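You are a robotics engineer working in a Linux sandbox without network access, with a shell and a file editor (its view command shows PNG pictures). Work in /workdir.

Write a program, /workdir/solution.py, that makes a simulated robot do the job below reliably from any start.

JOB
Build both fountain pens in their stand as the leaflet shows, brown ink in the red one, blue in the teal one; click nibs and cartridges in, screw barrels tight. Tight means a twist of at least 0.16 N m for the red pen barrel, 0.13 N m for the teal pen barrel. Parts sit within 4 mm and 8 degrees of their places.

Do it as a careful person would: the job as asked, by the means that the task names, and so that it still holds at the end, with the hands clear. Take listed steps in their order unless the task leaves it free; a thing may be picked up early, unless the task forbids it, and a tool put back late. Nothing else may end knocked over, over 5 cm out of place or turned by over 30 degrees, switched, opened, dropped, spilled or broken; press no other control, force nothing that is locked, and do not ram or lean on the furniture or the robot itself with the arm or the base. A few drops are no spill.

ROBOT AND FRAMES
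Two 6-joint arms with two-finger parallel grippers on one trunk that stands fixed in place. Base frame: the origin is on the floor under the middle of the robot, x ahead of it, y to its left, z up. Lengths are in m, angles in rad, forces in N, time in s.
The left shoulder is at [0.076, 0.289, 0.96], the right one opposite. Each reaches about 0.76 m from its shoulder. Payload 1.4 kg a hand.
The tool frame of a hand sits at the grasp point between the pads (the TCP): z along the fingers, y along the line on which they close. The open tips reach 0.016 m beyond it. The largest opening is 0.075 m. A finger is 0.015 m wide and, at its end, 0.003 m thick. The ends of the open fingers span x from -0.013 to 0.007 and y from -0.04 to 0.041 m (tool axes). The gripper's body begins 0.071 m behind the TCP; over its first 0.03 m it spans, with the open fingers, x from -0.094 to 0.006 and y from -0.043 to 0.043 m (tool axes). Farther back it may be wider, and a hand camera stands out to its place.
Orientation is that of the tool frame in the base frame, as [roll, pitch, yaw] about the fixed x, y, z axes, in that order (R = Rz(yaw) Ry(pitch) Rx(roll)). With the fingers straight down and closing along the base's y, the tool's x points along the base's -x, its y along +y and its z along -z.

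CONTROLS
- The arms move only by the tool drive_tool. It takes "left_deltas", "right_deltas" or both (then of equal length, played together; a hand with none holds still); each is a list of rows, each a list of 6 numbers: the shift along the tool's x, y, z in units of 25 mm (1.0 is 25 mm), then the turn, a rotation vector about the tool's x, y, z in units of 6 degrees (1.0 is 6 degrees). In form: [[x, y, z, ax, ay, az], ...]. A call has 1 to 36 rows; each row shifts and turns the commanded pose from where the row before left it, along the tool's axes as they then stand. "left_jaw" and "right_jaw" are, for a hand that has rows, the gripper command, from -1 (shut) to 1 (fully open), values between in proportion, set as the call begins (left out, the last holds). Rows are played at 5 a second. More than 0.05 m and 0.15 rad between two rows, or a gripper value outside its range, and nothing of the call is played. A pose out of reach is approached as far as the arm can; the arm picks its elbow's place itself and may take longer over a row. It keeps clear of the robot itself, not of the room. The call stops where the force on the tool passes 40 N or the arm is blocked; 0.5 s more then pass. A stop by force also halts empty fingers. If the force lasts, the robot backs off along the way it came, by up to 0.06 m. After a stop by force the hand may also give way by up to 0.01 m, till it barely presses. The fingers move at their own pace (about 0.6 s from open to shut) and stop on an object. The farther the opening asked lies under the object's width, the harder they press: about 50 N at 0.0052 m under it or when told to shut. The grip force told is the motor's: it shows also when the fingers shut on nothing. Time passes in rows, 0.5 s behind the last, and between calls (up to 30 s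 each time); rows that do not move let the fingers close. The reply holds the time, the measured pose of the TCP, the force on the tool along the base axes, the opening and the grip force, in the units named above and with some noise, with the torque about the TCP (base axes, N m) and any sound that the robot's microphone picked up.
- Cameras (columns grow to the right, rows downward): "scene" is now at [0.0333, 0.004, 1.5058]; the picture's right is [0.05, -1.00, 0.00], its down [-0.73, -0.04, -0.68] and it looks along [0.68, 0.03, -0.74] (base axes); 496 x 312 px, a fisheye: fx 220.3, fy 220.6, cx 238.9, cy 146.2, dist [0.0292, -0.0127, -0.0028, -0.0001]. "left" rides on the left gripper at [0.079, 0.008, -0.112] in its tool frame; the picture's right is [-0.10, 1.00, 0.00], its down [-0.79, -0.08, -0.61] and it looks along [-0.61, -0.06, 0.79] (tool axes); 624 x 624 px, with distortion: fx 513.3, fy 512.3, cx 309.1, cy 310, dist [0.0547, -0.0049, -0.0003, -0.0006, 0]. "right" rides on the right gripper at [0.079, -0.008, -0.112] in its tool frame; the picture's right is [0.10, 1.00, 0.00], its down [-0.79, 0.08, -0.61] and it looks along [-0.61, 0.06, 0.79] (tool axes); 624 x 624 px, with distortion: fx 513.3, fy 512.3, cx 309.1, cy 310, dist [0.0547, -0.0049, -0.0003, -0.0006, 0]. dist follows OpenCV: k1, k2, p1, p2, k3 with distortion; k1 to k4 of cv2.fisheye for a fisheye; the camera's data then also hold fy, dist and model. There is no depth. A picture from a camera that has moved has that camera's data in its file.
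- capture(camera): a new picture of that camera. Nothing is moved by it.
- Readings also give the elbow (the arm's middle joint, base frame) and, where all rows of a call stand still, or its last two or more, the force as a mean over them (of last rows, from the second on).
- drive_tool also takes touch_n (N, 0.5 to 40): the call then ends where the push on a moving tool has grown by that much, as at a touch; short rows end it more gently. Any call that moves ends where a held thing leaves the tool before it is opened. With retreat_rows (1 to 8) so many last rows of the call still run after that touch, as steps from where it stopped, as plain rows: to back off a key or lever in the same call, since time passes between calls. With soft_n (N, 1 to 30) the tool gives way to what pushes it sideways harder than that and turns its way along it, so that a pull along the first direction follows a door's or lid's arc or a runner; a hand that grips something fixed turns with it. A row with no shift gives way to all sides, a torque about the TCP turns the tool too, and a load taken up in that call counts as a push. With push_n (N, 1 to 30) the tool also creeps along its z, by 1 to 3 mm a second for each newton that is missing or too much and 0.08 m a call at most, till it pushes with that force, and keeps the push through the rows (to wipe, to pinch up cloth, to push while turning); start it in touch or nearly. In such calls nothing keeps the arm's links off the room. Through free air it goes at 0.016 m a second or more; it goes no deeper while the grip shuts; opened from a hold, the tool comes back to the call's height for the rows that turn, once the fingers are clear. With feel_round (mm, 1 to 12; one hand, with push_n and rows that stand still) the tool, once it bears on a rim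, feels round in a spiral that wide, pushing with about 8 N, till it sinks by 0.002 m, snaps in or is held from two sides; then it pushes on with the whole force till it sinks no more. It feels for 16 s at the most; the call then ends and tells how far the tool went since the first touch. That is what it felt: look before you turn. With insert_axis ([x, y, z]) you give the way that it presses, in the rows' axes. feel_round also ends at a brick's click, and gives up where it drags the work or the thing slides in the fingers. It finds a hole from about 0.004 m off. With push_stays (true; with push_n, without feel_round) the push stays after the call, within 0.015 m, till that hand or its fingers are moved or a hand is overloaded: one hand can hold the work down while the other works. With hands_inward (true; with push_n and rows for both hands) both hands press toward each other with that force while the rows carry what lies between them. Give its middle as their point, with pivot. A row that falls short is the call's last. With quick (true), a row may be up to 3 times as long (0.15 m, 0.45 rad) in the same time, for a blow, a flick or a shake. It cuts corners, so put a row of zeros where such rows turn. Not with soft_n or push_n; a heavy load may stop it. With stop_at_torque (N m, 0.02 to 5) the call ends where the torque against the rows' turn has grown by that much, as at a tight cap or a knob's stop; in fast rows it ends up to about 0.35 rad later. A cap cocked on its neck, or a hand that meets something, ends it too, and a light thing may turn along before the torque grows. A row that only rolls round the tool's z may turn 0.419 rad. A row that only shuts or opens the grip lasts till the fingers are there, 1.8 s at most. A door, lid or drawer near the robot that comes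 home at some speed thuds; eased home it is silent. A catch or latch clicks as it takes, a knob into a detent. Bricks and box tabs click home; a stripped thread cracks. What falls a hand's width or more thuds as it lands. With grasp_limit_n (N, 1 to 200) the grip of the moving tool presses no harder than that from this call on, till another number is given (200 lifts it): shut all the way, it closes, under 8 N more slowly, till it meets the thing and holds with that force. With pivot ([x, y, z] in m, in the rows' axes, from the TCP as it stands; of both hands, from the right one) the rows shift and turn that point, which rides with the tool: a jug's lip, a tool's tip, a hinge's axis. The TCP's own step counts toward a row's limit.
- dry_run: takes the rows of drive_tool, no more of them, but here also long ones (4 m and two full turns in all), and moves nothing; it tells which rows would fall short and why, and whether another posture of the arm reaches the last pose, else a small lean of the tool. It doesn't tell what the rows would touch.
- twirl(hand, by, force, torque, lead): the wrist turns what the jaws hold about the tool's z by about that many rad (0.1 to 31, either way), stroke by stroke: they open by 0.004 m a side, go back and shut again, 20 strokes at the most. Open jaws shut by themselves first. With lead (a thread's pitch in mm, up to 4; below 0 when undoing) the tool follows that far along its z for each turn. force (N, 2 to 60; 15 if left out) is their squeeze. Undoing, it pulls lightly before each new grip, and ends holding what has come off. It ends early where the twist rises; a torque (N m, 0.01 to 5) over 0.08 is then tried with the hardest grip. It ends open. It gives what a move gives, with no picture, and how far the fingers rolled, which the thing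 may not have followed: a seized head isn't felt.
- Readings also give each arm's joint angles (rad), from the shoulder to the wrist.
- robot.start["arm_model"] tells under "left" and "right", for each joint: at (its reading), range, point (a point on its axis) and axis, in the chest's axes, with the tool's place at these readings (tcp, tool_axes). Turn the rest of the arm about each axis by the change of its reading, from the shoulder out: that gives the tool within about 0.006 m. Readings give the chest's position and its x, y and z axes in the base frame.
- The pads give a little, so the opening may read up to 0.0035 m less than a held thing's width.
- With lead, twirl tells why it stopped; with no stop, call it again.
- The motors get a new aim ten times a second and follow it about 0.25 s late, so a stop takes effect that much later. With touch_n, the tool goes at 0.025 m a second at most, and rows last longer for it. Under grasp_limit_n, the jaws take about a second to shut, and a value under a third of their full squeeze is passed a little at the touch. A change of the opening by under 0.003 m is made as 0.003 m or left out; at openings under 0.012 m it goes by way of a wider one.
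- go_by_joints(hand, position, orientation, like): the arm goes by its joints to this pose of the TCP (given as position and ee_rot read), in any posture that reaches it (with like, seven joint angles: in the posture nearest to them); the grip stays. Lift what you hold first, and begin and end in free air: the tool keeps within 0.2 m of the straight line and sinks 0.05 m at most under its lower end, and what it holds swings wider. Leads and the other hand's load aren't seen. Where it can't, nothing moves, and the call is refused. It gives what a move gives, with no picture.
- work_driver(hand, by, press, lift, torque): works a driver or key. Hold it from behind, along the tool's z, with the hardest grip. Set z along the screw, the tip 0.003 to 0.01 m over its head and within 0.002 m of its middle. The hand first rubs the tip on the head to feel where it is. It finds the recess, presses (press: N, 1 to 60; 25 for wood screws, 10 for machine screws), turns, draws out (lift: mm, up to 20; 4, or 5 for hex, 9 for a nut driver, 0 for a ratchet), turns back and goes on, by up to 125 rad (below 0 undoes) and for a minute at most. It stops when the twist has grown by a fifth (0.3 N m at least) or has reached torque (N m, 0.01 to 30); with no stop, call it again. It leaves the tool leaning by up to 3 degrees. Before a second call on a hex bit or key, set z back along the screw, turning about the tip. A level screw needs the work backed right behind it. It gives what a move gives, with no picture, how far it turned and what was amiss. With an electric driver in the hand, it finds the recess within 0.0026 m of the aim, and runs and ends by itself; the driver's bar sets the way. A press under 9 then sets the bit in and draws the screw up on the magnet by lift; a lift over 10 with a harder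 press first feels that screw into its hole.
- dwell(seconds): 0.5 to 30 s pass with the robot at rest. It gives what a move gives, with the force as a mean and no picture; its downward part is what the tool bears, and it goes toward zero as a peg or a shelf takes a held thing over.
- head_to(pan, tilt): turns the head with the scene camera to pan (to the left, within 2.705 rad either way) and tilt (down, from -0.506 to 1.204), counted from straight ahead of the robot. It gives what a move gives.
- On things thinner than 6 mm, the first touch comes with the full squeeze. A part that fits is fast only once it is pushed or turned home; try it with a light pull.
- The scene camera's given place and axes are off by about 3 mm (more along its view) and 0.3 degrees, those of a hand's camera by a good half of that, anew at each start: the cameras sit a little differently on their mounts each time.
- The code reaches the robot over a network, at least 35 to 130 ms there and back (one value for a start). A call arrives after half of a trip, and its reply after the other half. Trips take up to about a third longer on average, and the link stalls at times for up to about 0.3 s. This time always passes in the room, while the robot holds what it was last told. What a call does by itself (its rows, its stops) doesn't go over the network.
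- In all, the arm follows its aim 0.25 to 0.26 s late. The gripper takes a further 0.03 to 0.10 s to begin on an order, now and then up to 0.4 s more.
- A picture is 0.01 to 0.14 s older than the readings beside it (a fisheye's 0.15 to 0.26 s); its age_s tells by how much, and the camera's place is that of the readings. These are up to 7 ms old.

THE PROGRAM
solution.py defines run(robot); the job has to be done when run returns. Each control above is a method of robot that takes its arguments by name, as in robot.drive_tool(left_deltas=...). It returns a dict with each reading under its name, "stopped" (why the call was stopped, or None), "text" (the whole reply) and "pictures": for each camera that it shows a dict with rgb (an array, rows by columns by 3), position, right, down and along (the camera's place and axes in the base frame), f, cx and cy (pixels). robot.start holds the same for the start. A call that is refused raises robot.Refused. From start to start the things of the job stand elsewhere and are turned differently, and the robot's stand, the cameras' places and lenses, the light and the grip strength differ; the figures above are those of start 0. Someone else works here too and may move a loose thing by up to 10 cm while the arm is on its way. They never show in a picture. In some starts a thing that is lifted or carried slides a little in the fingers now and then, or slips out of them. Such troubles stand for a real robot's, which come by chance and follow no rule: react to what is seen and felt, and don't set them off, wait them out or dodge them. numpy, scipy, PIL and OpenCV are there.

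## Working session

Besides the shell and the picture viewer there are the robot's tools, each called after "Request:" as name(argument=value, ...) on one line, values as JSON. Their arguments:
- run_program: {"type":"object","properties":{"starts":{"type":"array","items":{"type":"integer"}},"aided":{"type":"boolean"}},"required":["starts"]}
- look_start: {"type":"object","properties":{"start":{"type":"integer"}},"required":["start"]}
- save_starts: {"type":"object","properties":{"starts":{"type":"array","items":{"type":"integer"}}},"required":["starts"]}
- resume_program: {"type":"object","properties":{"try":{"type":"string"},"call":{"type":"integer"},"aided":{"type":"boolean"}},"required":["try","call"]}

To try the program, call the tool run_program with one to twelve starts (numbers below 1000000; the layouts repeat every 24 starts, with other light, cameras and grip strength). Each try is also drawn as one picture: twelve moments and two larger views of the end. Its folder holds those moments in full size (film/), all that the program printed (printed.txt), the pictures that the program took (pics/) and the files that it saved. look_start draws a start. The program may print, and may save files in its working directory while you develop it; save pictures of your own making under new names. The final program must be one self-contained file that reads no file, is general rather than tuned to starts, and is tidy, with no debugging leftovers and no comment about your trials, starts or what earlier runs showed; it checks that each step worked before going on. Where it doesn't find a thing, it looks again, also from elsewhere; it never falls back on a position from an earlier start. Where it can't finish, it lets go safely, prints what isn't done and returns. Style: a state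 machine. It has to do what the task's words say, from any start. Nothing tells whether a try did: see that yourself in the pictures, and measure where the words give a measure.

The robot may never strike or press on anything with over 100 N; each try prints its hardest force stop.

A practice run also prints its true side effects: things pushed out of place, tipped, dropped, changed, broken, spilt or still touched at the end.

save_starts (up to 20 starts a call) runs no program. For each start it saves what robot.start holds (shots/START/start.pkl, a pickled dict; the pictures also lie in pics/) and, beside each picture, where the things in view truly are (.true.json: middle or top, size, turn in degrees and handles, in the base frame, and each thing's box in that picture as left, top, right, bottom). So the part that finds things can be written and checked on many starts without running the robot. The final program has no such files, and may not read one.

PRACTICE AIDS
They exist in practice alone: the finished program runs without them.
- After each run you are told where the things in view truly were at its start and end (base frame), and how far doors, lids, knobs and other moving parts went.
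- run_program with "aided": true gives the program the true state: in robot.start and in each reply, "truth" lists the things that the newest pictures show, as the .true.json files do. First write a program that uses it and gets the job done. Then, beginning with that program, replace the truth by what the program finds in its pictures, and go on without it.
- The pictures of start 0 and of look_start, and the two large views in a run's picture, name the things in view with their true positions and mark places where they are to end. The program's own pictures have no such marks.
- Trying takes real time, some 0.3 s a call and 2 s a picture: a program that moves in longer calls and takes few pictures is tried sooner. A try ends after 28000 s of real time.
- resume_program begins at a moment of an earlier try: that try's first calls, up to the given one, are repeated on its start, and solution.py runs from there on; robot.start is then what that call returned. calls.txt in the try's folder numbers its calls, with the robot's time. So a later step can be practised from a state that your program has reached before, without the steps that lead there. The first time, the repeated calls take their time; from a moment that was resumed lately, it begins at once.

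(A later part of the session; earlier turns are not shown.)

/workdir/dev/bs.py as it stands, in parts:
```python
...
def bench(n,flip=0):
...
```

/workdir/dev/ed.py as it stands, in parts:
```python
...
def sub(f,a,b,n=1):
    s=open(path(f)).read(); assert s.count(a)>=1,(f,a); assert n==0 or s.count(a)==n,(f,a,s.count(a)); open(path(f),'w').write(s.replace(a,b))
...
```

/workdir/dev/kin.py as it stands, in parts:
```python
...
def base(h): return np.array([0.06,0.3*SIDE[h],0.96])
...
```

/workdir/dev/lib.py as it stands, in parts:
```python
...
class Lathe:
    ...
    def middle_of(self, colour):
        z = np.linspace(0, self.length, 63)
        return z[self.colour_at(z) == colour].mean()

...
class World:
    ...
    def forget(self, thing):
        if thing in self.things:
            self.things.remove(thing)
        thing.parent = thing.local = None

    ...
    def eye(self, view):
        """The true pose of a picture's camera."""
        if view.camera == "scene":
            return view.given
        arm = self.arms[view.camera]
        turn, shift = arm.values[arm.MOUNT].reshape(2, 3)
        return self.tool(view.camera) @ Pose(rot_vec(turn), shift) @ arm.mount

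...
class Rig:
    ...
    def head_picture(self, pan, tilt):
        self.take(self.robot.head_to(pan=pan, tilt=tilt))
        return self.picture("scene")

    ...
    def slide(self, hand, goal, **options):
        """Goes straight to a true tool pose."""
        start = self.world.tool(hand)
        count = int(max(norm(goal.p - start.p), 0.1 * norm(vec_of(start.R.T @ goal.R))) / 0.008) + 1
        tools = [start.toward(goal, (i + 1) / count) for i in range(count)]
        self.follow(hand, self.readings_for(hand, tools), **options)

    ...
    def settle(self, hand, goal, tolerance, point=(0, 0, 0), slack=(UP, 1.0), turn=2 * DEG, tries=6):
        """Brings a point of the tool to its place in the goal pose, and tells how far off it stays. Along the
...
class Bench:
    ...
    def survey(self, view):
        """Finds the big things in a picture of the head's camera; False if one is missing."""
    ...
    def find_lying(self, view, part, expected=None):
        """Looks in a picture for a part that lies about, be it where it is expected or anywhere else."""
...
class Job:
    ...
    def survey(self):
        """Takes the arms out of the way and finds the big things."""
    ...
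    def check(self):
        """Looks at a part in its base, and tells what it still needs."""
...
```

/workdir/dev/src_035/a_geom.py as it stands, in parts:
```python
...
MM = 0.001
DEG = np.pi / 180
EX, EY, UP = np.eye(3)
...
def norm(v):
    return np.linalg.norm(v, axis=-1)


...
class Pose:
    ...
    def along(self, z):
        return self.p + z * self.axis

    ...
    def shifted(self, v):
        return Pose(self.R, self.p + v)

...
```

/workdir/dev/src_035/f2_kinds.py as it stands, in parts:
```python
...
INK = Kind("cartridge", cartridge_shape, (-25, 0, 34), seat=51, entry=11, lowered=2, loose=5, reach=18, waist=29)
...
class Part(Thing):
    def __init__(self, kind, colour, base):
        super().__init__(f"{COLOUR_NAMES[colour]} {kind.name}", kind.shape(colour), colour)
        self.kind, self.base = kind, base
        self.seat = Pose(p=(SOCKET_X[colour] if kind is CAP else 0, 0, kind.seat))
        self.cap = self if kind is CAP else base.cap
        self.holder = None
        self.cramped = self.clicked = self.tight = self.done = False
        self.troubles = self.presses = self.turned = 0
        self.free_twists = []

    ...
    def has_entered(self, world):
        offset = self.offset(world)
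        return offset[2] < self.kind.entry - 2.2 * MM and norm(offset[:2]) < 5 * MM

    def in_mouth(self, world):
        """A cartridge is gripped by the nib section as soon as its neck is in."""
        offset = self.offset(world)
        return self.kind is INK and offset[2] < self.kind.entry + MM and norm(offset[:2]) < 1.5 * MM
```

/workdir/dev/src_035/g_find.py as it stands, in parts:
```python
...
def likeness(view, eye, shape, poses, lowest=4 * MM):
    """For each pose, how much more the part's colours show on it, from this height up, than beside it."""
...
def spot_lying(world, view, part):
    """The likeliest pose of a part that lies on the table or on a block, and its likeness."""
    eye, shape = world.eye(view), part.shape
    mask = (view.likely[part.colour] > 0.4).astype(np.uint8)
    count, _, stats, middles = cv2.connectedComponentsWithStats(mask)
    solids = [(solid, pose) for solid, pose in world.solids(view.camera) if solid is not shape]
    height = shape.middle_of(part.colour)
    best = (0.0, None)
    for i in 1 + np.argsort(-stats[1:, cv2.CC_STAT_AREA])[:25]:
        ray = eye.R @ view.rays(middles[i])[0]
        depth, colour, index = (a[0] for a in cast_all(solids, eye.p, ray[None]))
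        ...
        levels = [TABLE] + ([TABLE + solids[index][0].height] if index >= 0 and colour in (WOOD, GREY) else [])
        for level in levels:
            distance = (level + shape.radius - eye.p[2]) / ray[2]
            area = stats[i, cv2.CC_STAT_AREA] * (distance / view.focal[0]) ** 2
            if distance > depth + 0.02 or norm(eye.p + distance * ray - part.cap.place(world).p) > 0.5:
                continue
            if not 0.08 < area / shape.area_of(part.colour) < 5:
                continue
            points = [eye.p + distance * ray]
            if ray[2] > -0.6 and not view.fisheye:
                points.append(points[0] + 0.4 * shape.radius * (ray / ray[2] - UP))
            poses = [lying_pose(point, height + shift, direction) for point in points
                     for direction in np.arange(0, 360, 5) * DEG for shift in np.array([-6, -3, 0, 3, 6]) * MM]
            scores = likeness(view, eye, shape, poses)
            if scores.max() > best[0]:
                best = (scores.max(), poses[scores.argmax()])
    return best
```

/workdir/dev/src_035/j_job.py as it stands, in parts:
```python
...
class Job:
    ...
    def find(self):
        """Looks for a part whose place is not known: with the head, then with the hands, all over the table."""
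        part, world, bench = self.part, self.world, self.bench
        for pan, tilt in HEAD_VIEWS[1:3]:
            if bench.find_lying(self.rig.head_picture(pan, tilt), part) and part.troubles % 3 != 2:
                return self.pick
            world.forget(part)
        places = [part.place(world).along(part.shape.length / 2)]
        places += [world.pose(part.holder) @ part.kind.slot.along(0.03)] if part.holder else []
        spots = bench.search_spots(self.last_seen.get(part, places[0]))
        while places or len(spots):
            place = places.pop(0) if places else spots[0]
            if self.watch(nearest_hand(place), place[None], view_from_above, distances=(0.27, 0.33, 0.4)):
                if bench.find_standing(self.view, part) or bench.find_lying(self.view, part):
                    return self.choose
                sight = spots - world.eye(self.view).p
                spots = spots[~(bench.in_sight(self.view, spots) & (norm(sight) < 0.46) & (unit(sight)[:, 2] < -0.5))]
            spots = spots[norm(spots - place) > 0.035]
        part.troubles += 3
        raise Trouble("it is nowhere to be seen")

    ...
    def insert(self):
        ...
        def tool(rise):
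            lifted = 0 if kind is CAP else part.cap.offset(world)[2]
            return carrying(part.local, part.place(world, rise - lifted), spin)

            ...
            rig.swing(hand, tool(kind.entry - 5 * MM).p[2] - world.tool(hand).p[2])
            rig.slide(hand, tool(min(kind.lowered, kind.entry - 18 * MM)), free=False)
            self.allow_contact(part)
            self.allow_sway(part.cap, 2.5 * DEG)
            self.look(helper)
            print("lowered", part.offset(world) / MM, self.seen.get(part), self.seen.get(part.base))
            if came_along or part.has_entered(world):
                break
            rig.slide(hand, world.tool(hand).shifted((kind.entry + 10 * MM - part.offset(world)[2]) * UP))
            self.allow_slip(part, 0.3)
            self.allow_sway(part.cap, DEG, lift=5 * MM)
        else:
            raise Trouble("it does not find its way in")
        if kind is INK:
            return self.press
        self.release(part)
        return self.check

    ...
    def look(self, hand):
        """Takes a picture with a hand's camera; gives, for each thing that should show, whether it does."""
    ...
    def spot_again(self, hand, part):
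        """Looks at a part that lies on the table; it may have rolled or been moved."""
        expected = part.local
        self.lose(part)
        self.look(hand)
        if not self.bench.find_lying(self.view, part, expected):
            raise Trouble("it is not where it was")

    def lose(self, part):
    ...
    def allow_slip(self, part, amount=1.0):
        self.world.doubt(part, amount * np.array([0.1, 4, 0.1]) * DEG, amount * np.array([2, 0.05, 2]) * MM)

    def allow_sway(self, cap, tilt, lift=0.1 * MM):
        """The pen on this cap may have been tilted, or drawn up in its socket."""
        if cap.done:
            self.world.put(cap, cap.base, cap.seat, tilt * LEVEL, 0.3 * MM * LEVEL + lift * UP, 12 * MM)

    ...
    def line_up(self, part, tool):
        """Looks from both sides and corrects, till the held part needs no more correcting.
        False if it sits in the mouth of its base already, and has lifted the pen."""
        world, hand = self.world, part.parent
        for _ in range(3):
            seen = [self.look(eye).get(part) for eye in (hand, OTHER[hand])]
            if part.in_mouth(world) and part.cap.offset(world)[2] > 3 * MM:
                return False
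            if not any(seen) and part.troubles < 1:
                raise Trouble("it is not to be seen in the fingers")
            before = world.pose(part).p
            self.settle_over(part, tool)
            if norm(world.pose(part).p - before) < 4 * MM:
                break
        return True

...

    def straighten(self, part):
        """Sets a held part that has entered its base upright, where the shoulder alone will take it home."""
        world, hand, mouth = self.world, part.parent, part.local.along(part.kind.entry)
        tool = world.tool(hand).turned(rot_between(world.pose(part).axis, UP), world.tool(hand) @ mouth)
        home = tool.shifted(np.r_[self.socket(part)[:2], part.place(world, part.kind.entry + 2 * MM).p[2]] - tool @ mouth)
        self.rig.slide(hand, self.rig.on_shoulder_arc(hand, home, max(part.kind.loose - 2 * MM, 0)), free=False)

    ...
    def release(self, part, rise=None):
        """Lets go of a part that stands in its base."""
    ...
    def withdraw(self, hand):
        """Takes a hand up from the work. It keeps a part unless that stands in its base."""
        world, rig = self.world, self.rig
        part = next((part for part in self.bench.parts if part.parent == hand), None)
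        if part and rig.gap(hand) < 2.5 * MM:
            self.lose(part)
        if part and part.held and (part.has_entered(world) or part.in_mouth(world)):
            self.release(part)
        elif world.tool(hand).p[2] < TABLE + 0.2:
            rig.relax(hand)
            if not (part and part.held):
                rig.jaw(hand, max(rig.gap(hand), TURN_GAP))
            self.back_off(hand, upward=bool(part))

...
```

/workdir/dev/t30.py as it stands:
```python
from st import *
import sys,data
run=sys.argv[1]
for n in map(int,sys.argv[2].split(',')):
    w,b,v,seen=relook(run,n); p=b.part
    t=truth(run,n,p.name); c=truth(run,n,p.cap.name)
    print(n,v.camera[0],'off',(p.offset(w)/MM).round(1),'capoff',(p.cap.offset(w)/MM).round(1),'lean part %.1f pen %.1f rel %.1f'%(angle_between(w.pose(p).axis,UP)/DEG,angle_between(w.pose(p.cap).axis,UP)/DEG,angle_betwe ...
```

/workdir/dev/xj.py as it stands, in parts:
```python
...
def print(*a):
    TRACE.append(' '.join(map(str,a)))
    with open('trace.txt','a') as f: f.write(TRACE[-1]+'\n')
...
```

```bash
cd /workdir/dev; export OMP_NUM_THREADS=1; cat > t31.py <<'E'
from ed import *
sub('src/f2_kinds.py','''    def in_mouth(self, world):
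        """A cartridge is gripped by the nib section as soon as its neck is in."""
        offset = self.offset(world)
        return self.kind is INK and offset[2] < self.kind.entry + MM and norm(offset[:2]) < 1.5 * MM''','''    def at_mouth(self, world):
        """Whether it is a cartridge whose neck may be in the nib section, which grips it from then on."""
        offset = self.offset(world)
        return self.kind is INK and offset[2] < self.kind.entry + 3 * MM and norm(offset[:2]) < 7 * MM

    def has_lifted_pen(self, world):
        return self.at_mouth(world) and self.cap.offset(world)[2] > 3 * MM''')
sub('src/f2_kinds.py','self.free_twists = []','self.free_twists, self.decoys = [], []')
J='src/j_job.py'
sub(J,'''            if part.in_mouth(world) and part.cap.offset(world)[2] > 3 * MM:
''','''            if part.has_lifted_pen(world):
''')
sub(J,'''            rig.slide(hand, world.tool(hand).shifted((kind.entry + 10 * MM - part.offset(world)[2]) * UP))
            self.allow_slip(part, 0.3)
            self.allow_sway(part.cap, DEG, lift=5 * MM)
''','''            self.draw_up(part)
''')
sub(J,'''    def straighten(self, part):''','''    def draw_up(self, part):
        """Takes a held part a little way off the mouth of its base."""
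        hand, rise = part.parent, part.kind.entry + 10 * MM - part.offset(self.world)[2]
        self.rig.slide(hand, self.world.tool(hand).shifted(rise * UP))
        self.allow_slip(part, 0.3)
        self.allow_sway(part.cap, DEG, lift=5 * MM)

    def stands_in_base(self, part):
        """Whether a held part is in its base. In doubt it is drawn up, to see whether the pen comes along."""
        world = self.world
        if part.at_mouth(world) and not (part.has_entered(world) or part.has_lifted_pen(world)):
            self.draw_up(part)
            self.look(part.parent)
        return part.has_entered(world) or part.has_lifted_pen(world)

    def straighten(self, part):''')
sub(J,'''        if part and part.held and (part.has_entered(world) or part.in_mouth(world)):
            self.release(part)
''','''        if part and part.held and self.stands_in_base(part):
            self.release(part)
            self.allow_sway(part.cap, DEG, MM)
''')
sub(J,'''            if bench.find_lying(self.rig.head_picture(pan, tilt), part) and part.troubles % 3 != 2:
                return self.pick
            world.forget(part)
''','''            if bench.find_lying(self.rig.head_picture(pan, tilt), part):
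                return self.pick
''')
sub(J,'''        if not self.bench.find_lying(self.view, part, expected):
            raise''','''        if not self.bench.find_lying(self.view, part, expected):
            part.decoys.append(expected.along(part.shape.middle_of(part.colour)))
            raise''')
sub('src/g_find.py','''    """The likeliest pose of a part that lies on the table or on a block, and its likeness."""''','''    """The likeliest pose of a part that lies on the table or on a block, and its likeness.
    The head's coarse picture does not count where a closer look has shown nothing."""''')
sub('src/g_find.py','''            points = [eye.p + distance * ray]
''','''            points = [eye.p + distance * ray]
            if view.fisheye and any(norm(points[0] - decoy) < 0.02 for decoy in part.decoys):
                continue
''')
E
python3 t31.py; grep -n "in_mouth" src/*.py; ./mk.sh; python3 t30.py 035_start11 88,89 | cut -c1-60; cat log.py; sed -n 1,40p src/a_geom.py
```

```text
src/f2_kinds.py:53:    def in_mouth(self, world):
src/j_job.py:506:            if part.in_mouth(world) and part.cap.offset(world)[2] > 3 * MM:
src/j_job.py:612:        if part and part.held and (part.has_entered(world) or part.in_mouth(world)):
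88 r off [-2.4 -0.5  7.3] capoff [-0.  -0.  16.1] lean part 
89 l off [-1.9 -0.4  8.9] capoff [-0.1 -0.2 15.4] lean part 
class Log:
    def __init__(s,robot):
        s._r=robot; s.start=robot.start; s.Refused=robot.Refused; s.L=[('start',{},s._strip(robot.start))]
    def _strip(s,r):
        d=dict(r); d['pictures']={c:{k:v for k,v in p.items() if k!='rgb'} for c,p in r.get('pictures',{}).items()}; return d
    def __getattr__(s,n):
        f=getattr(s._r,n)
        def g(**k):
            r=f(**k); s.L.append((n,k,s._strip(r))); return r
        return g
    def pics(s): return sum(len(l[2].get('pictures',{})) for l in s.L)-1
    def note(s,*a): s.L.append(('note',a,{}))
    def save(s): pickle.dump(s.L,open('log.pkl','wb'))
def run(robot):
    robot=Log(robot)
    try: main(robot)
    finally: robot.save()
"""Builds two fountain pens in their stand: caps, nib sections, ink cartridges, barrels.

The arms are soft and their readings are degrees off, so everything is done by sight. Shape models
of the things are fitted to the edges in the pictures, and one Kalman filter holds the poses of the
things, the poses of held parts in the fingers and the errors of both arms. A state machine takes
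each part through find, pick, (hand over), insert, (screw) and check.
"""
import contextlib
import functools
import itertools

import cv2
import numpy as np
from scipy.spatial import ConvexHull, cKDTree
from scipy.spatial.transform import Rotation

# ---------------------------------------------------------------------------------------------
# Geometry and kinematics
# ---------------------------------------------------------------------------------------------

MM = 0.001
DEG = np.pi / 180
EX, EY, UP = np.eye(3)
LEVEL = EX + EY
HANDS = ("left", "right")
SIDE = {"left": 1, "right": -1}
OTHER = {"left": "right", "right": "left"}

UPPER_ARM = 0.264
FOREARM = np.array([0.245, 0.0, 0.06])
WRIST_LINK = 0.074
WRIST_TO_TCP = np.array([0.044, 0.0, 0.1663])
JOINT_LOW = np.array([-2.583, -1.536, 0.24, -1.536, 0.035, -2.059])
JOINT_HIGH = np.array([3.019, 2.059, 3.054, 1.536, 3.107, 2.059])


def norm(v):
    return np.linalg.norm(v, axis=-1)

Traceback (most recent call last):
  File "/workdir/dev/t31.py", line 2, in <module>
    sub('src/f2_kinds.py','''    def in_mouth(self, world):
    ~~~^^^^^^^^^^^^^^^^^^^^^^^^^^^^^^^^^^^^^^^^^^^^^^^^^^^^
  File "/workdir/dev/ed.py", line 4, in sub
    s=open(path(f)).read(); assert s.count(a)>=1,(f,a); assert n==0 or s.count(a)==n,(f,a,s.count(a)); open(path(f),'w').write(s.replace(a,b))
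           ~~~~^^^
  File "/workdir/dev/ed.py", line 2, in path
    def path(f): return glob.glob('/workdir/dev/src/'+f.replace('.py','')+'*.py')[0]
                        ~~~~~~~~~~~~~~~~~~~~~~~~~~~~~~~~~~~~~~~~~~~~~~~~~~~~~~~~~^^^
IndexError: list index out of range
```

```bash
cd /workdir/dev; export OMP_NUM_THREADS=1; sed -i "s#'src/#'#" t31.py; cat >> t31.py <<'E'
sub('a_geom','''things, the poses of held parts in the fingers and the errors of both arms. A state machine takes
each part through find, pick, (hand over), insert, (screw) and check.''','''things, the poses of held parts in the fingers and the errors of both arms. A state machine takes
each part through pick, insert and check, with a press for nib sections and cartridges and with
hold, reach and turn for barrels. A step that fails leads through recover to a new survey.''')
E
python3 t31.py; grep -n "in_mouth" src/*.py; cat > fin.sh <<'E'
#!/bin/bash
# the final form: src without the trace lines
cd /workdir/dev; cat src/*.py | grep -v '^ *print("\(plan\|stroke\|check\|press\|lowered\|lined\)"' | grep -v '^ *thing.share = ' | sed 's/off = self.rig.settle(hand, goal, 0.5/self.rig.settle(hand, goal, 0.5/' > final.py; python3 -m py_compile final.py; rm -rf __pycache__
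E
chmod +x fin.sh; ./fin.sh; grep -n "print(" final.py; python3 -m pyflakes final.py 2>&1 | head; ./bj.sh; cat src/f1_plan.py
```

```text
2186:    def footprint(self):
2207:        spots = spots[(Convex(self.footprint()).distance(spots) < 0.1) & (self.distance_to_things(spots) > 0.01) & (reach < 0.72)]
2213:        view, corners, spots = self.overview, self.footprint(), table_grid(0.025)
2251:                print(f"{self.part.name if self.part else 'table'}: {trouble}")
2415:        print(f"The {part.name} is in.")
2491:        print(f"The {barrel.name} took a twist of {max(plan.twists):.2f} N m.")
2566:        print("Not done: " + ", ".join(missing) if missing else "Both pens are built.")
python3.13: No module named pyflakes
# ---------------------------------------------------------------------------------------------
# Keeping clear
# ---------------------------------------------------------------------------------------------

FINGER_WIRE = np.unique(np.vstack([piece.wire(0.02) for piece in FINGERS[1]]).round(5), axis=0)
HAND_WIRE = np.vstack([FINGER_WIRE, FINGER_WIRE * [1, -1, 1]] + [piece.wire(0.04) for piece in PALM + CAMERA_BODY])
WIRE_OPENING = np.outer(np.pad(np.repeat([0.5, -0.5], len(FINGER_WIRE)), (0, len(HAND_WIRE) - 2 * len(FINGER_WIRE))), EY)
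HAND_BALLS = np.array([(0, 0, -5, 22), (-12, 0, -30, 35), (-15, 0, -68, 52), (-65, 0, -68, 52),
                       (-48, 0, -120, 44), (30, 0, -121, 22), (87, 0, -123, 32)]) * MM
LEVER_DOUBT = 0.035
ROBOT_PLATE = Convex(box_corners((-0.1, 0.168), (-0.5, 0.5), (0.77, 0.868)))
ROBOT_MAST = Convex(box_corners((-0.3, 0.0), (-0.2, 0.2), (0.77, 1.7)))


def arm_balls(arm, q, with_hand=False):
    """Balls around the forearm and the wrist, for true joint angles."""
    tool, points, axes = arm_chain(arm.hand, q)
    forearm = np.linspace(points[2], points[3], 6)
    motor = points[4] + np.outer([0, 0.04, 0.07], SIDE[arm.hand] * axes[4])
    hand = HAND_BALLS if with_hand else HAND_BALLS[:0]
    return arm.base @ np.vstack([forearm, motor, tool @ hand[:, :3]]), np.r_[[0.045] * 6, [0.036] * 3, hand[:, 3]]


def room_between(balls, others):
    return (norm(balls[0][:, None] - others[0]) - balls[1][:, None] - others[1]).min(initial=1.0)


def arms_apart(world, hand, tools):
    """Whether the other arm, where it is, is well away from these poses of a hand."""
    arm, other = world.arms[hand], world.arms[OTHER[hand]]
    there = arm_balls(other, other.true_joints(other.q), True)
    return all(room_between(arm_balls(arm, q, True), there) > 0.04 for q in map(arm.joints_at, tools) if q is not None)


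class Room:
    """What one hand has to keep clear of. Its fingers and its load may touch the things in `touching`, and come
    down to a `floor`. Even its aim, which lies `dip` lower while it presses, must stay off the robot's own plate."""

    def __init__(self, world, hand, touching=(), without_other_arm=False, floor=None, dip=0.0):
        self.world, self.hand, self.arm, self.floor, self.dip = world, hand, world.arms[hand], floor, dip
        carried = [thing for part in world.things if part.parent == hand for thing in world.family(part)]
        self.load = [(thing.shape, world.tool(hand).inv() @ world.pose(thing)) for thing in carried]
        self.solids = [(thing.shape, world.pose(thing), thing in touching)
                       for thing in world.things if thing not in carried]
        self.solids += [(shape, pose, False) for shape, pose in world.scenery]
        balls = [(pose @ shape.balls()[0], shape.balls()[1], np.full(len(shape.balls()[1]), touch))
                 for shape, pose, touch in self.solids]
        self.other = (np.zeros((0, 3)), np.zeros(0))
        if not without_other_arm:
            other = world.arms[OTHER[hand]]
            self.other = arm_balls(other, other.true_joints(other.q), True)
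        balls.append((*self.other, np.zeros(len(self.other[1]), bool)))
        self.centres, self.radii, self.touch = (np.concatenate(column) for column in zip(*balls))

    def clearance(self, tools, gap, load=None, most=0.06):
        """The least room around the hand at each pose, less an allowance far from the fingertips."""
        R, p = np.array([tool.R for tool in tools]), np.array([tool.p for tool in tools])
        gap, tips = np.reshape(gap, (-1, 1)), HAND_WIRE[:, 2] > -0.02
        own = HAND_WIRE + gap[..., None] * WIRE_OPENING
        points = own @ R.transpose(0, 2, 1) + p[:, None]
        if self.floor:
            points[:, tips, 2] = np.maximum(points[:, tips, 2], self.floor + 0.018)
        room = self.outside(points, LEVER_DOUBT * norm(own), False)

        middle = p + R @ [0, 0, -0.09]
        near = norm(self.centres - np.clip(self.centres, middle.min(0), middle.max(0))) < 0.15 + most + self.radii
        if near.any():
            local = (self.centres[near] - p[:, None]) @ R
            size = self.radii[near] + LEVER_DOUBT * norm(local)
            for piece in PALM + CAMERA_BODY:
                room = np.minimum(room, (piece.distance(local) - size).min(1))
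            local[..., 1] = np.abs(local[..., 1]) - gap / 2
            for piece in FINGERS[1]:
                room = np.minimum(room, (piece.distance(local) - size + self.touch[near]).min(1))

        for shape, pose in self.load if load is None else load:
            centres = (pose @ shape.balls()[0]) @ R.transpose(0, 2, 1) + p[:, None]
            room = np.minimum(room, self.outside(centres, shape.balls()[1], True))
        return np.minimum(room, most)

    def outside(self, points, radii, is_load):
        """For each set of balls, how far it is from the table, the big things and, for a load, the parts."""
        room = np.minimum(points[..., 2] - TABLE, ROBOT_PLATE.distance(points - self.dip * UP))
        room = np.minimum(room, ROBOT_MAST.distance(points))
        for shape, pose, touch in self.solids:
            if not touch if is_load else isinstance(shape, Convex):
                room = np.minimum(room, shape.distance(pose.inv() @ points))
        return (room - radii).min(1)

    def arm_clearance(self, q):
        """The room around the forearm and the wrist, for true joint angles."""
        centres, radii = arm_balls(self.arm, q)
        return min(self.outside(centres[None], radii, False)[0], room_between((centres, radii), self.other))

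    def path_clearance(self, path, gap):
        """The room at each of these joint readings."""
        true = [self.arm.true_joints(q) for q in path]
        return np.minimum(self.clearance([self.arm.base @ forward(self.hand, q) for q in true], gap),
                          [self.arm_clearance(q) for q in true])


def joint_line(start, end, step=0.05):
    count = int(np.abs((end - start) * [1, 1, 1, 0.6, 0.6, 0.4]).sum() / step) + 1
    return list(np.linspace(start, end, count + 1)[1:])


def plan_route(room, goal, gap, widening, margin=0.02):
    """Joint readings that lead to the goal readings with room to spare, or None. Where there is little room
    at an end, it has to grow at the rate of `widening` away from there."""
    world, hand = room.world, room.hand
    start = room.arm.q
    ends = [forward(hand, start), forward(hand, goal)]
    end_room = room.path_clearance([start, goal], gap)

    def free(a, b):
        path = joint_line(a, b, 0.035)
        tools = [forward(hand, q) for q in path]
        allowed = margin
        for end, given in zip(ends, end_room):
            away = np.array([norm(tool.p - end.p) + 0.1 * norm(vec_of(tool.R.T @ end.R)) for tool in tools])
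            allowed = np.minimum(allowed, given - MM + widening * away)
        return (room.path_clearance(path, gap) >= allowed).all()

    def raised(end, height):
        return inverse(hand, end.shifted(height * UP + 0.4 * height * unit(arm_base(hand) - end.p) * [1, 1, 0]))

    def detours():
        yield []
        for height in (0.03, 0.06, 0.1, 0.15):
            a, b = (raised(end, height) for end in ends)
            yield from ([a], [b], [a, b])
        for _ in range(60):
            a, b = (inverse(hand, end.shifted(world.random.uniform([-0.08, -0.08, 0], [0.03, 0.08, 0.15])))
                    for end in ends)
            yield [a, b]
            yield [a, parked(hand), b]

    for vias in detours():
        corners = [start] + vias + [goal]
        legs = list(zip(corners, corners[1:]))
        if all(joint_margin(q) > 0.03 for q in vias) and all(free(a, b) for a, b in legs):
            return [q for a, b in legs for q in joint_line(a, b, 0.09)]
    return None


def parked(hand):
    return inverse(hand, Pose(tool_axes(0, 10 * DEG), [0.27, 0.42 * SIDE[hand], 1.0]))


def ease(q):
    """Scores joint angles by their margin, and by how much farther the elbow could still stretch."""
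    return -1.0 if q is None else min((joint_margin(q) - 0.07) / 0.16, (65 * (q[2] - JOINT_LOW[2]) ** 2 - 3) / 12)


def rate_poses(room, options, gap, load=None, need=3 * MM):
    """Scores lists of true tool poses by their worst joint margin and room: 0 is just fit, 1 is ample."""
    arm = room.arm
    scores = np.full(len(options), -np.inf)
    for i, tools in enumerate(options):
        if all(joint_margin(arm.joints_at(tool)) > 0 for tool in tools):
            scores[i] = min(ease(arm.read_joints(tool)) for tool in tools)
    fit = np.flatnonzero(scores > 0)
    if len(fit):
        gaps = np.broadcast_to(gap, len(options))[fit].repeat(len(options[0]))
        clear = room.clearance([tool for i in fit for tool in options[i]], gaps, load, most=0.03)
        scores[fit] = np.minimum(scores[fit], (clear.reshape(len(fit), -1).min(1) - need) / (10 * MM))
    for i in np.flatnonzero(scores > 0):
        scores[i] = min(scores[i], room.arm_clearance(arm.joints_at(options[i][0])) / 0.02)
    return np.where(scores > 0, np.minimum(scores, 1) + 0.05 * np.minimum(scores, 2), -np.inf)


def viewpoints(world, hand, targets, merit, distances=(0.2, 0.25, 0.32, 0.4, 0.5), margin=0.02):
    """Tool poses from which the hand's camera sees the target points, the best first: nothing
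    should be before them, and something plain behind. `merit` rates the camera's line of sight."""
    middle = np.mean(targets, axis=0)
    mount = world.arms[hand].mount
    sight = mount.R @ unit([0, -0.22, 1])
    tools, scores = [], []
    for heading, tilt, distance in itertools.product(range(-135, 136, 15), (-10, 5, 20, 35, 48), distances):
        R = tool_axes(heading * DEG, tilt * DEG)
        tools.append(Pose(R, middle - R @ (mount.p + distance * sight)))
        scores.append(merit(R @ sight) - 4 * distance)
    scores = scores + 0.5 * rate_poses(Room(world, hand), [[tool] for tool in tools], FULL_GAP, need=margin)
    solids = world.solids(hand, without=hand)
    around = [(shape, pose) for shape, pose in solids
              if not (isinstance(shape, Lathe) and shape.distance(pose.inv() @ targets).min() < 3 * MM)]
    for i in np.argsort(-scores)[:60]:
        eye = tools[i] @ mount.p
        rays, distance = unit(targets - eye), norm(targets - eye)
        depth, colour, _ = cast_all(around, eye, rays)
        on_table = targets[:, 2] - TABLE < 0.24 * -rays[:, 2]
        plain_backdrop = np.where(np.isfinite(depth), np.isin(colour, (GREY, WOOD)), on_table)
        scores[i] += 10 - 3 * np.mean(depth < distance - 0.02) + 0.6 * np.mean(plain_backdrop)
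    return [tools[i] for i in np.argsort(-scores)[:40] if np.isfinite(scores[i])]
```

```bash
cd /workdir/dev; cp -r src src_036
```

```text
(no output)
```

Request:
run_program(starts=[1,4,6,7,8,9,10,14], aided=true)

```text
start 1: the program ran to its end; ended at 1692 s after 909 calls; force stops 0; side effects: none; picture: runs/036_start1/film.png
truly, at the start (base frame, m): pen stand middle [0.508, 0.034, 0.756], turned 146.0 degrees; teal desk pen cap middle [0.544, -0.163, 0.794], turned -13.0 degrees; red nib section middle [0.61, -0.271, 0.748], turned -118.0 degrees; brown ink cartridge middle [0.495, -0.152, 0.793], turned -13.0 degrees; red pen barrel middle [0.618, 0.168, 0.823], turned -4.0 degrees; teal nib section middle [0.427, 0.184, 0.748], turned 74.0 degrees; teal pen barrel middle [0.593, -0.175, 0.823], turned -13.0 degrees; pen part holder middle [0.52, -0.157, 0.772], turned -13.0 degrees
truly, at the end (base frame, m): pen stand middle [0.508, 0.034, 0.756], turned 146.0 degrees; red desk pen cap middle [0.545, 0.01, 0.778], turned -13.0 degrees; teal desk pen cap middle [0.47, 0.059, 0.778], turned 8.0 degrees; red nib section middle [0.545, 0.01, 0.8], turned -164.0 degrees; red pen barrel middle [0.545, 0.01, 0.857], turned -11.0 degrees; teal nib section middle [0.471, 0.059, 0.8], turned 159.0 degrees; teal pen barrel middle [0.471, 0.059, 0.857], turned -5.0 degrees; pen part holder middle [0.52, -0.157, 0.772], turned -13.0 degrees; pen part holder middle [0.544, 0.172, 0.772], turned -4.0 degrees
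0 troubles; Both pens are built.

start 4: the program ran to its end; ended at 1994 s after 905 calls; force stops 0; side effects: none; picture: runs/036_start4/film.png
truly, at the start (base frame, m): pen stand middle [0.464, 0.006, 0.756], turned 178.0 degrees; teal desk pen cap middle [0.479, -0.114, 0.794], turned 15.0 degrees; red nib section middle [0.519, 0.118, 0.748], turned -18.0 degrees; brown ink cartridge middle [0.43, -0.127, 0.793], turned 15.0 degrees; red pen barrel middle [0.565, 0.259, 0.823], turned 6.0 degrees; teal nib section middle [0.432, 0.144, 0.748], turned -127.0 degrees; teal pen barrel middle [0.527, -0.1, 0.823], turned 15.0 degrees; pen part holder middle [0.49, 0.252, 0.772], turned 6.0 degrees; pen part holder middle [0.455, -0.12, 0.772], turned 15.0 degrees; pen leaflet middle [0.715, -0.003, 0.873], turned -87.0 degrees
truly, at the end (base frame, m): pen stand middle [0.464, 0.006, 0.756], turned 178.0 degrees; red desk pen cap middle [0.509, 0.004, 0.778], turned -3.0 degrees; teal desk pen cap middle [0.419, 0.007, 0.778], turned -11.0 degrees; red nib section middle [0.509, 0.004, 0.8], turned 90.0 degrees; red pen barrel middle [0.509, 0.004, 0.857], turned 33.0 degrees; teal nib section middle [0.419, 0.007, 0.8], turned -144.0 degrees; teal pen barrel middle [0.419, 0.007, 0.857], turned -77.0 degrees; pen part holder middle [0.49, 0.252, 0.772], turned 6.0 degrees; pen part holder middle [0.455, -0.12, 0.772], turned 15.0 degrees
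1 troubles; Both pens are built.

start 6: the program ran to its end; ended at 2021 s after 947 calls; force stops 0; side effects: none; picture: runs/036_start6/film.png
truly, at the start (base frame, m): pen stand middle [0.434, 0.026, 0.756], turned -172.0 degrees; red desk pen cap middle [0.46, 0.222, 0.794], turned 1.0 degrees; teal desk pen cap middle [0.447, -0.215, 0.794], turned -6.0 degrees; red nib section middle [0.4, -0.077, 0.748], turned 94.0 degrees; brown ink cartridge middle [0.397, -0.21, 0.793], turned -6.0 degrees; teal nib section middle [0.443, 0.135, 0.748], turned 156.0 degrees; blue ink cartridge middle [0.41, 0.221, 0.793], turned 1.0 degrees; teal pen barrel middle [0.496, -0.22, 0.823], turned -6.0 degrees; pen part holder middle [0.435, 0.221, 0.772], turned 1.0 degrees; pen part holder middle [0.422, -0.212, 0.772], turned -6.0 degrees; pen leaflet middle [0.662, 0.023, 0.873], turned -95.0 degrees
truly, at the end (base frame, m): pen stand middle [0.434, 0.026, 0.756], turned -172.0 degrees; teal desk pen cap middle [0.389, 0.02, 0.778], turned 4.0 degrees; red pen barrel middle [0.478, 0.032, 0.857], turned 31.0 degrees; teal nib section middle [0.389, 0.02, 0.8], turned 127.0 degrees; teal pen barrel middle [0.389, 0.02, 0.857], turned -66.0 degrees; pen part holder middle [0.435, 0.221, 0.772], turned 1.0 degrees; pen part holder middle [0.422, -0.212, 0.772], turned -6.0 degrees
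2 troubles; Both pens are built.

start 7: the program ran to its end; ended at 1915 s after 922 calls; force stops 0; side effects: none; picture: runs/036_start7/film.png
truly, at the start (base frame, m): pen stand middle [0.455, 0.096, 0.756], turned -27.0 degrees; red desk pen cap middle [0.425, 0.224, 0.794], turned 1.0 degrees; teal desk pen cap middle [0.45, -0.153, 0.794], turned -11.0 degrees; red nib section middle [0.406, -0.009, 0.748], turned 126.0 degrees; brown ink cartridge middle [0.401, -0.143, 0.793], turned -11.0 degrees; red pen barrel middle [0.475, 0.225, 0.823], turned 1.0 degrees; teal nib section middle [0.533, 0.308, 0.748], turned 90.0 degrees; teal pen barrel middle [0.499, -0.162, 0.823], turned -11.0 degrees; pen part holder middle [0.426, -0.148, 0.772], turned -11.0 degrees; pen part holder middle [0.4, 0.223, 0.772], turned 1.0 degrees; pen leaflet middle [0.674, 0.078, 0.873], turned -90.0 degrees
truly, at the end (base frame, m): pen stand middle [0.455, 0.096, 0.756], turned -27.0 degrees; red desk pen cap middle [0.415, 0.116, 0.778], turned -38.0 degrees; teal desk pen cap middle [0.495, 0.076, 0.778], turned 26.0 degrees; red nib section middle [0.415, 0.117, 0.8], turned -145.0 degrees; red pen barrel middle [0.415, 0.117, 0.857], turned -5.0 degrees; teal nib section middle [0.495, 0.076, 0.8], turned -163.0 degrees; teal pen barrel middle [0.495, 0.076, 0.857], turned 8.0 degrees; pen part holder middle [0.4, 0.224, 0.772], turned 1.0 degrees; pen part holder middle [0.426, -0.148, 0.772], turned -11.0 degrees
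1 troubles; Both pens are built.

start 8: the program ran to its end; ended at 1815 s after 890 calls; force stops 0; side effects: none; picture: runs/036_start8/film.png
truly, at the start (base frame, m): pen stand middle [0.446, 0.04, 0.756], turned 136.0 degrees; red desk pen cap middle [0.438, 0.226, 0.794], turned 6.0 degrees; teal desk pen cap middle [0.47, -0.173, 0.794], turned 3.0 degrees; red nib section middle [0.458, -0.257, 0.748], turned -102.0 degrees; brown ink cartridge middle [0.42, -0.176, 0.793], turned 3.0 degrees; red pen barrel middle [0.488, 0.231, 0.823], turned 6.0 degrees; teal nib section middle [0.321, -0.089, 0.748], turned -120.0 degrees; blue ink cartridge middle [0.388, 0.22, 0.793], turned 6.0 degrees; teal pen barrel middle [0.52, -0.171, 0.823], turned 3.0 degrees; pen part holder middle [0.445, -0.175, 0.772], turned 3.0 degrees; pen part holder middle [0.413, 0.223, 0.772], turned 6.0 degrees
truly, at the end (base frame, m): pen stand middle [0.446, 0.04, 0.756], turned 136.0 degrees; red desk pen cap middle [0.478, 0.009, 0.778], turned 2.0 degrees; teal desk pen cap middle [0.414, 0.072, 0.778], turned 1.0 degrees; red nib section middle [0.478, 0.009, 0.8], turned 150.0 degrees; red pen barrel middle [0.478, 0.009, 0.857], turned 4.0 degrees; teal nib section middle [0.414, 0.071, 0.8], turned -135.0 degrees; teal pen barrel middle [0.414, 0.071, 0.857], turned 72.0 degrees; pen part holder middle [0.413, 0.223, 0.772], turned 6.0 degrees; pen part holder middle [0.445, -0.175, 0.772], turned 3.0 degrees
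0 troubles; Both pens are built.

start 9: the program ran to its end; ended at 1962 s after 898 calls; force stops 0; side effects: none; picture: runs/036_start9/film.png
truly, at the start (base frame, m): pen stand middle [0.445, 0.063, 0.756], turned 30.0 degrees; teal desk pen cap middle [0.418, -0.127, 0.794], turned -2.0 degrees; red nib section middle [0.366, 0.192, 0.748], turned 125.0 degrees; brown ink cartridge middle [0.368, -0.126, 0.793], turned -2.0 degrees; red pen barrel middle [0.512, 0.29, 0.823], turned -2.0 degrees; teal nib section middle [0.352, 0.371, 0.748], turned 150.0 degrees; blue ink cartridge middle [0.412, 0.293, 0.793], turned -2.0 degrees; teal pen barrel middle [0.468, -0.129, 0.823], turned -2.0 degrees; pen part holder middle [0.393, -0.126, 0.772], turned -2.0 degrees; pen part holder middle [0.437, 0.292, 0.772], turned -2.0 degrees
truly, at the end (base frame, m): pen stand middle [0.445, 0.063, 0.756], turned 30.0 degrees; red desk pen cap middle [0.406, 0.04, 0.778], turned 2.0 degrees; teal desk pen cap middle [0.484, 0.085, 0.778], turned -5.0 degrees; red nib section middle [0.406, 0.04, 0.8], turned 159.0 degrees; red pen barrel middle [0.406, 0.04, 0.857], turned 50.0 degrees; teal nib section middle [0.484, 0.085, 0.8], turned 145.0 degrees; teal pen barrel middle [0.484, 0.085, 0.857], turned -25.0 degrees; pen part holder middle [0.437, 0.292, 0.772], turned -2.0 degrees; pen part holder middle [0.393, -0.126, 0.772], turned -2.0 degrees
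0 troubles; Both pens are built.

start 10: the program ran to its end; ended at 2563 s after 1134 calls; force stops 0; side effects: none; picture: runs/036_start10/film.png
truly, at the start (base frame, m): pen stand middle [0.532, 0.01, 0.756], turned -83.0 degrees; teal desk pen cap middle [0.538, -0.129, 0.794], turned -2.0 degrees; red pen barrel middle [0.537, 0.273, 0.823], turned 21.0 degrees; teal nib section middle [0.425, 0.121, 0.748], turned -103.0 degrees; blue ink cartridge middle [0.444, 0.237, 0.793], turned 21.0 degrees; teal pen barrel middle [0.588, -0.131, 0.823], turned -2.0 degrees; pen part holder middle [0.467, 0.246, 0.772], turned 21.0 degrees
truly, at the end (base frame, m): pen stand middle [0.532, 0.01, 0.756], turned -83.0 degrees; red desk pen cap middle [0.526, 0.055, 0.778], turned 8.0 degrees; teal desk pen cap middle [0.537, -0.034, 0.778], turned -19.0 degrees; red nib section middle [0.526, 0.055, 0.8], turned 125.0 degrees; red pen barrel middle [0.526, 0.054, 0.857], turned -80.0 degrees; teal nib section middle [0.537, -0.034, 0.8], turned 136.0 degrees; teal pen barrel middle [0.537, -0.034, 0.857], turned -61.0 degrees; pen part holder middle [0.467, 0.247, 0.772], turned 21.0 degrees; pen part holder middle [0.513, -0.129, 0.772], turned -2.0 degrees
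1 troubles; Both pens are built.

start 14: the program ran to its end; ended at 1860 s after 836 calls; force stops 0; side effects: none; picture: runs/036_start14/film.png
truly, at the start (base frame, m): pen stand middle [0.36, 0.112, 0.756], turned 174.0 degrees; red desk pen cap middle [0.377, 0.221, 0.794], turned -11.0 degrees; teal desk pen cap middle [0.437, -0.176, 0.794], turned -11.0 degrees; red nib section middle [0.394, -0.065, 0.748], turned -73.0 degrees; brown ink cartridge middle [0.388, -0.166, 0.793], turned -11.0 degrees; red pen barrel middle [0.426, 0.211, 0.823], turned -11.0 degrees; teal nib section middle [0.487, 0.305, 0.748], turned -7.0 degrees; blue ink cartridge middle [0.328, 0.23, 0.793], turned -11.0 degrees; teal pen barrel middle [0.486, -0.186, 0.823], turned -11.0 degrees; pen part holder middle [0.352, 0.225, 0.772], turned -11.0 degrees; pen part holder middle [0.412, -0.171, 0.772], turned -11.0 degrees; pen leaflet middle [0.626, 0.06, 0.873], turned -91.0 degrees
truly, at the end (base frame, m): pen stand middle [0.36, 0.112, 0.756], turned 175.0 degrees; red desk pen cap middle [0.405, 0.108, 0.778], turned -17.0 degrees; teal desk pen cap middle [0.316, 0.117, 0.778], turned 20.0 degrees; red nib section middle [0.405, 0.108, 0.8], turned -141.0 degrees; red pen barrel middle [0.405, 0.108, 0.857], turned 65.0 degrees; teal nib section middle [0.316, 0.117, 0.8], turned -121.0 degrees; teal pen barrel middle [0.316, 0.117, 0.857], turned -4.0 degrees; pen part holder middle [0.352, 0.225, 0.772], turned -11.0 degrees; pen part holder middle [0.412, -0.171, 0.772], turned -11.0 degrees
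0 troubles; Both pens are built.
```

```bash
cd /workdir/dev; for s in 1 4 6 7 8 9 10 14; do echo "-- $s"; ./tr.sh 036_start$s 2000 | grep '!' | cut -c1-230; grep -h "took a twist" ../runs/036_start$s/trace.txt | tr '\n' ' '; grep -c '^press.*snap' ../runs/036_start$s/trace.txt; done; for s in 16 13 17; do grep -h "took a twist" ../runs/035_start$s/trace.txt | tr '\n' ' '; echo; done; cat ../runs/036_start10/printed.txt | tail -12
```

```text
-- 1
The red barrel took a twist of 0.38 N m. The teal barrel took a twist of 0.37 N m. 4
-- 4
insert teal nib @236 #49 ; lined 0.8 [ 2.6 -5.5 51] ; lined 0.4 [ 2.6 -5.3 52] ; lo [1.8 1.9 9] T T ; !the left arm was stopped (out of reach) ; ck [-0.3 0.2 2.0]
The red barrel took a twist of 0.23 N m. The teal barrel took a twist of 0.19 N m. 4
-- 6
reach red barrel @488 #100 ; !the right arm finds no free way ; ck [-0.5 0.2 3.2]
reach teal barrel @775 #145 ; !the left arm was stopped (out of reach) ; ck [-0.1 -0.6 11]
The red barrel took a twist of 0.22 N m. The teal barrel took a twist of 0.21 N m. 4
-- 7
pick red barrel @651 #117 ; !the left arm finds no free way
The teal barrel took a twist of 0.23 N m. The red barrel took a twist of 0.35 N m. 4
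-- 8
The red barrel took a twist of 0.32 N m. The teal barrel took a twist of 0.20 N m. 4
-- 9
The teal barrel took a twist of 0.35 N m. The red barrel took a twist of 0.26 N m. 4
-- 10
reach red barrel @875 #158 13 12 13 11 14 9 12 10 14 12 16 10 36 37 ; The red barrel took a twist of 0.24 N m. ; ck [-1.1 0.3 2.8 ] ; !it is tight, but not down ; ck [-0.9 0.3 2.0]
The teal barrel took a twist of 0.29 N m. The red barrel took a twist of 0.24 N m. The red barrel took a twist of 0.25 N m. 4
-- 14
The red barrel took a twist of 0.24 N m. The teal barrel took a twist of 0.33 N m. 4
The teal barrel took a twist of 0.31 N m. The red barrel took a twist of 0.25 N m. 
The teal barrel took a twist of 0.20 N m. The red barrel took a twist of 0.39 N m. 
The teal barrel took a twist of 0.29 N m. The red barrel took a twist of 0.32 N m. 
1 troubles; Both pens are built.
```

```bash
cd /workdir/dev; for s in 1 4 6 7 8 9 10 14; do echo "-- $s"; ./tr.sh 036_start$s 2000 | grep '^reach\|^press' | sed -E 's/@[0-9]+ #[0-9]+//; s/; ck.*//; s/; The.*//' | awk '{ if ($1=="reach") {n=NF; s=$1" "$2" n="(n-3)":"; for(i=(n>11?n-7:4);i<=n;i++) s=s" "$i; printf "%s | ", s} else printf "%s %s %s | ", $2,$3,$NF } END{print ""}'; done
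```

```text
-- 1
red nib 14* | teal nib 14* | brown ink 15* | blue ink 17* | reach red n=14: 10 7 6 10 5 10 37 48 | reach teal n=13: 8 9 9 8 13 7 35 46 | 
-- 4
red nib 12* | teal nib 15* | brown ink 17* | blue ink 17* | reach red n=15: 9 9 10 9 30 31 33 32 | reach teal n=17: 8 11 28 23 23 23 24 21 | 
-- 6
red nib 17* | teal nib 12* | brown ink 15* | blue ink 17* | reach red n=8: ; !the right arm finds no free way | reach red n=23: 26 26 23 25 26 27 26 28 | reach teal n=9: !the left arm was stopped (out of reach) | reach teal n=13: 7 8 9 7 4 5 28 28 | 
-- 7
teal nib 14* | red nib 15* | blue ink 17* | brown ink 17* | reach teal n=13: 8 11 12 11 14 12 33 33 | reach red n=18: 7 11 23 22 26 29 43 40 | 
-- 8
red nib 14* | teal nib 14* | brown ink 15* | blue ink 15* | reach red n=13: 15 14 12 13 13 14 46 45 | reach teal n=15: 16 9 10 7 25 28 31 32 | 
-- 9
teal nib 15* | red nib 14* | blue ink 17* | brown ink 17* | reach teal n=13: 10 11 6 11 7 9 35 45 | reach red n=19: 36 29 24 30 31 37 32 35 | 
-- 10
teal nib 14* | red nib 5* | blue ink 12 | blue ink 14* | brown ink 17* | reach teal n=34: 23 26 21 24 22 24 25 25 | reach red n=14: 12 10 14 12 16 10 36 37 | reach red n=5: 26 32 25 38 38 | 
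-- 14
red nib 17* | teal nib 17* | brown ink 17* | blue ink 19* | reach red n=18: 6 5 8 7 28 28 31 31 | reach teal n=13: 8 8 6 7 7 7 33 40 | 
```

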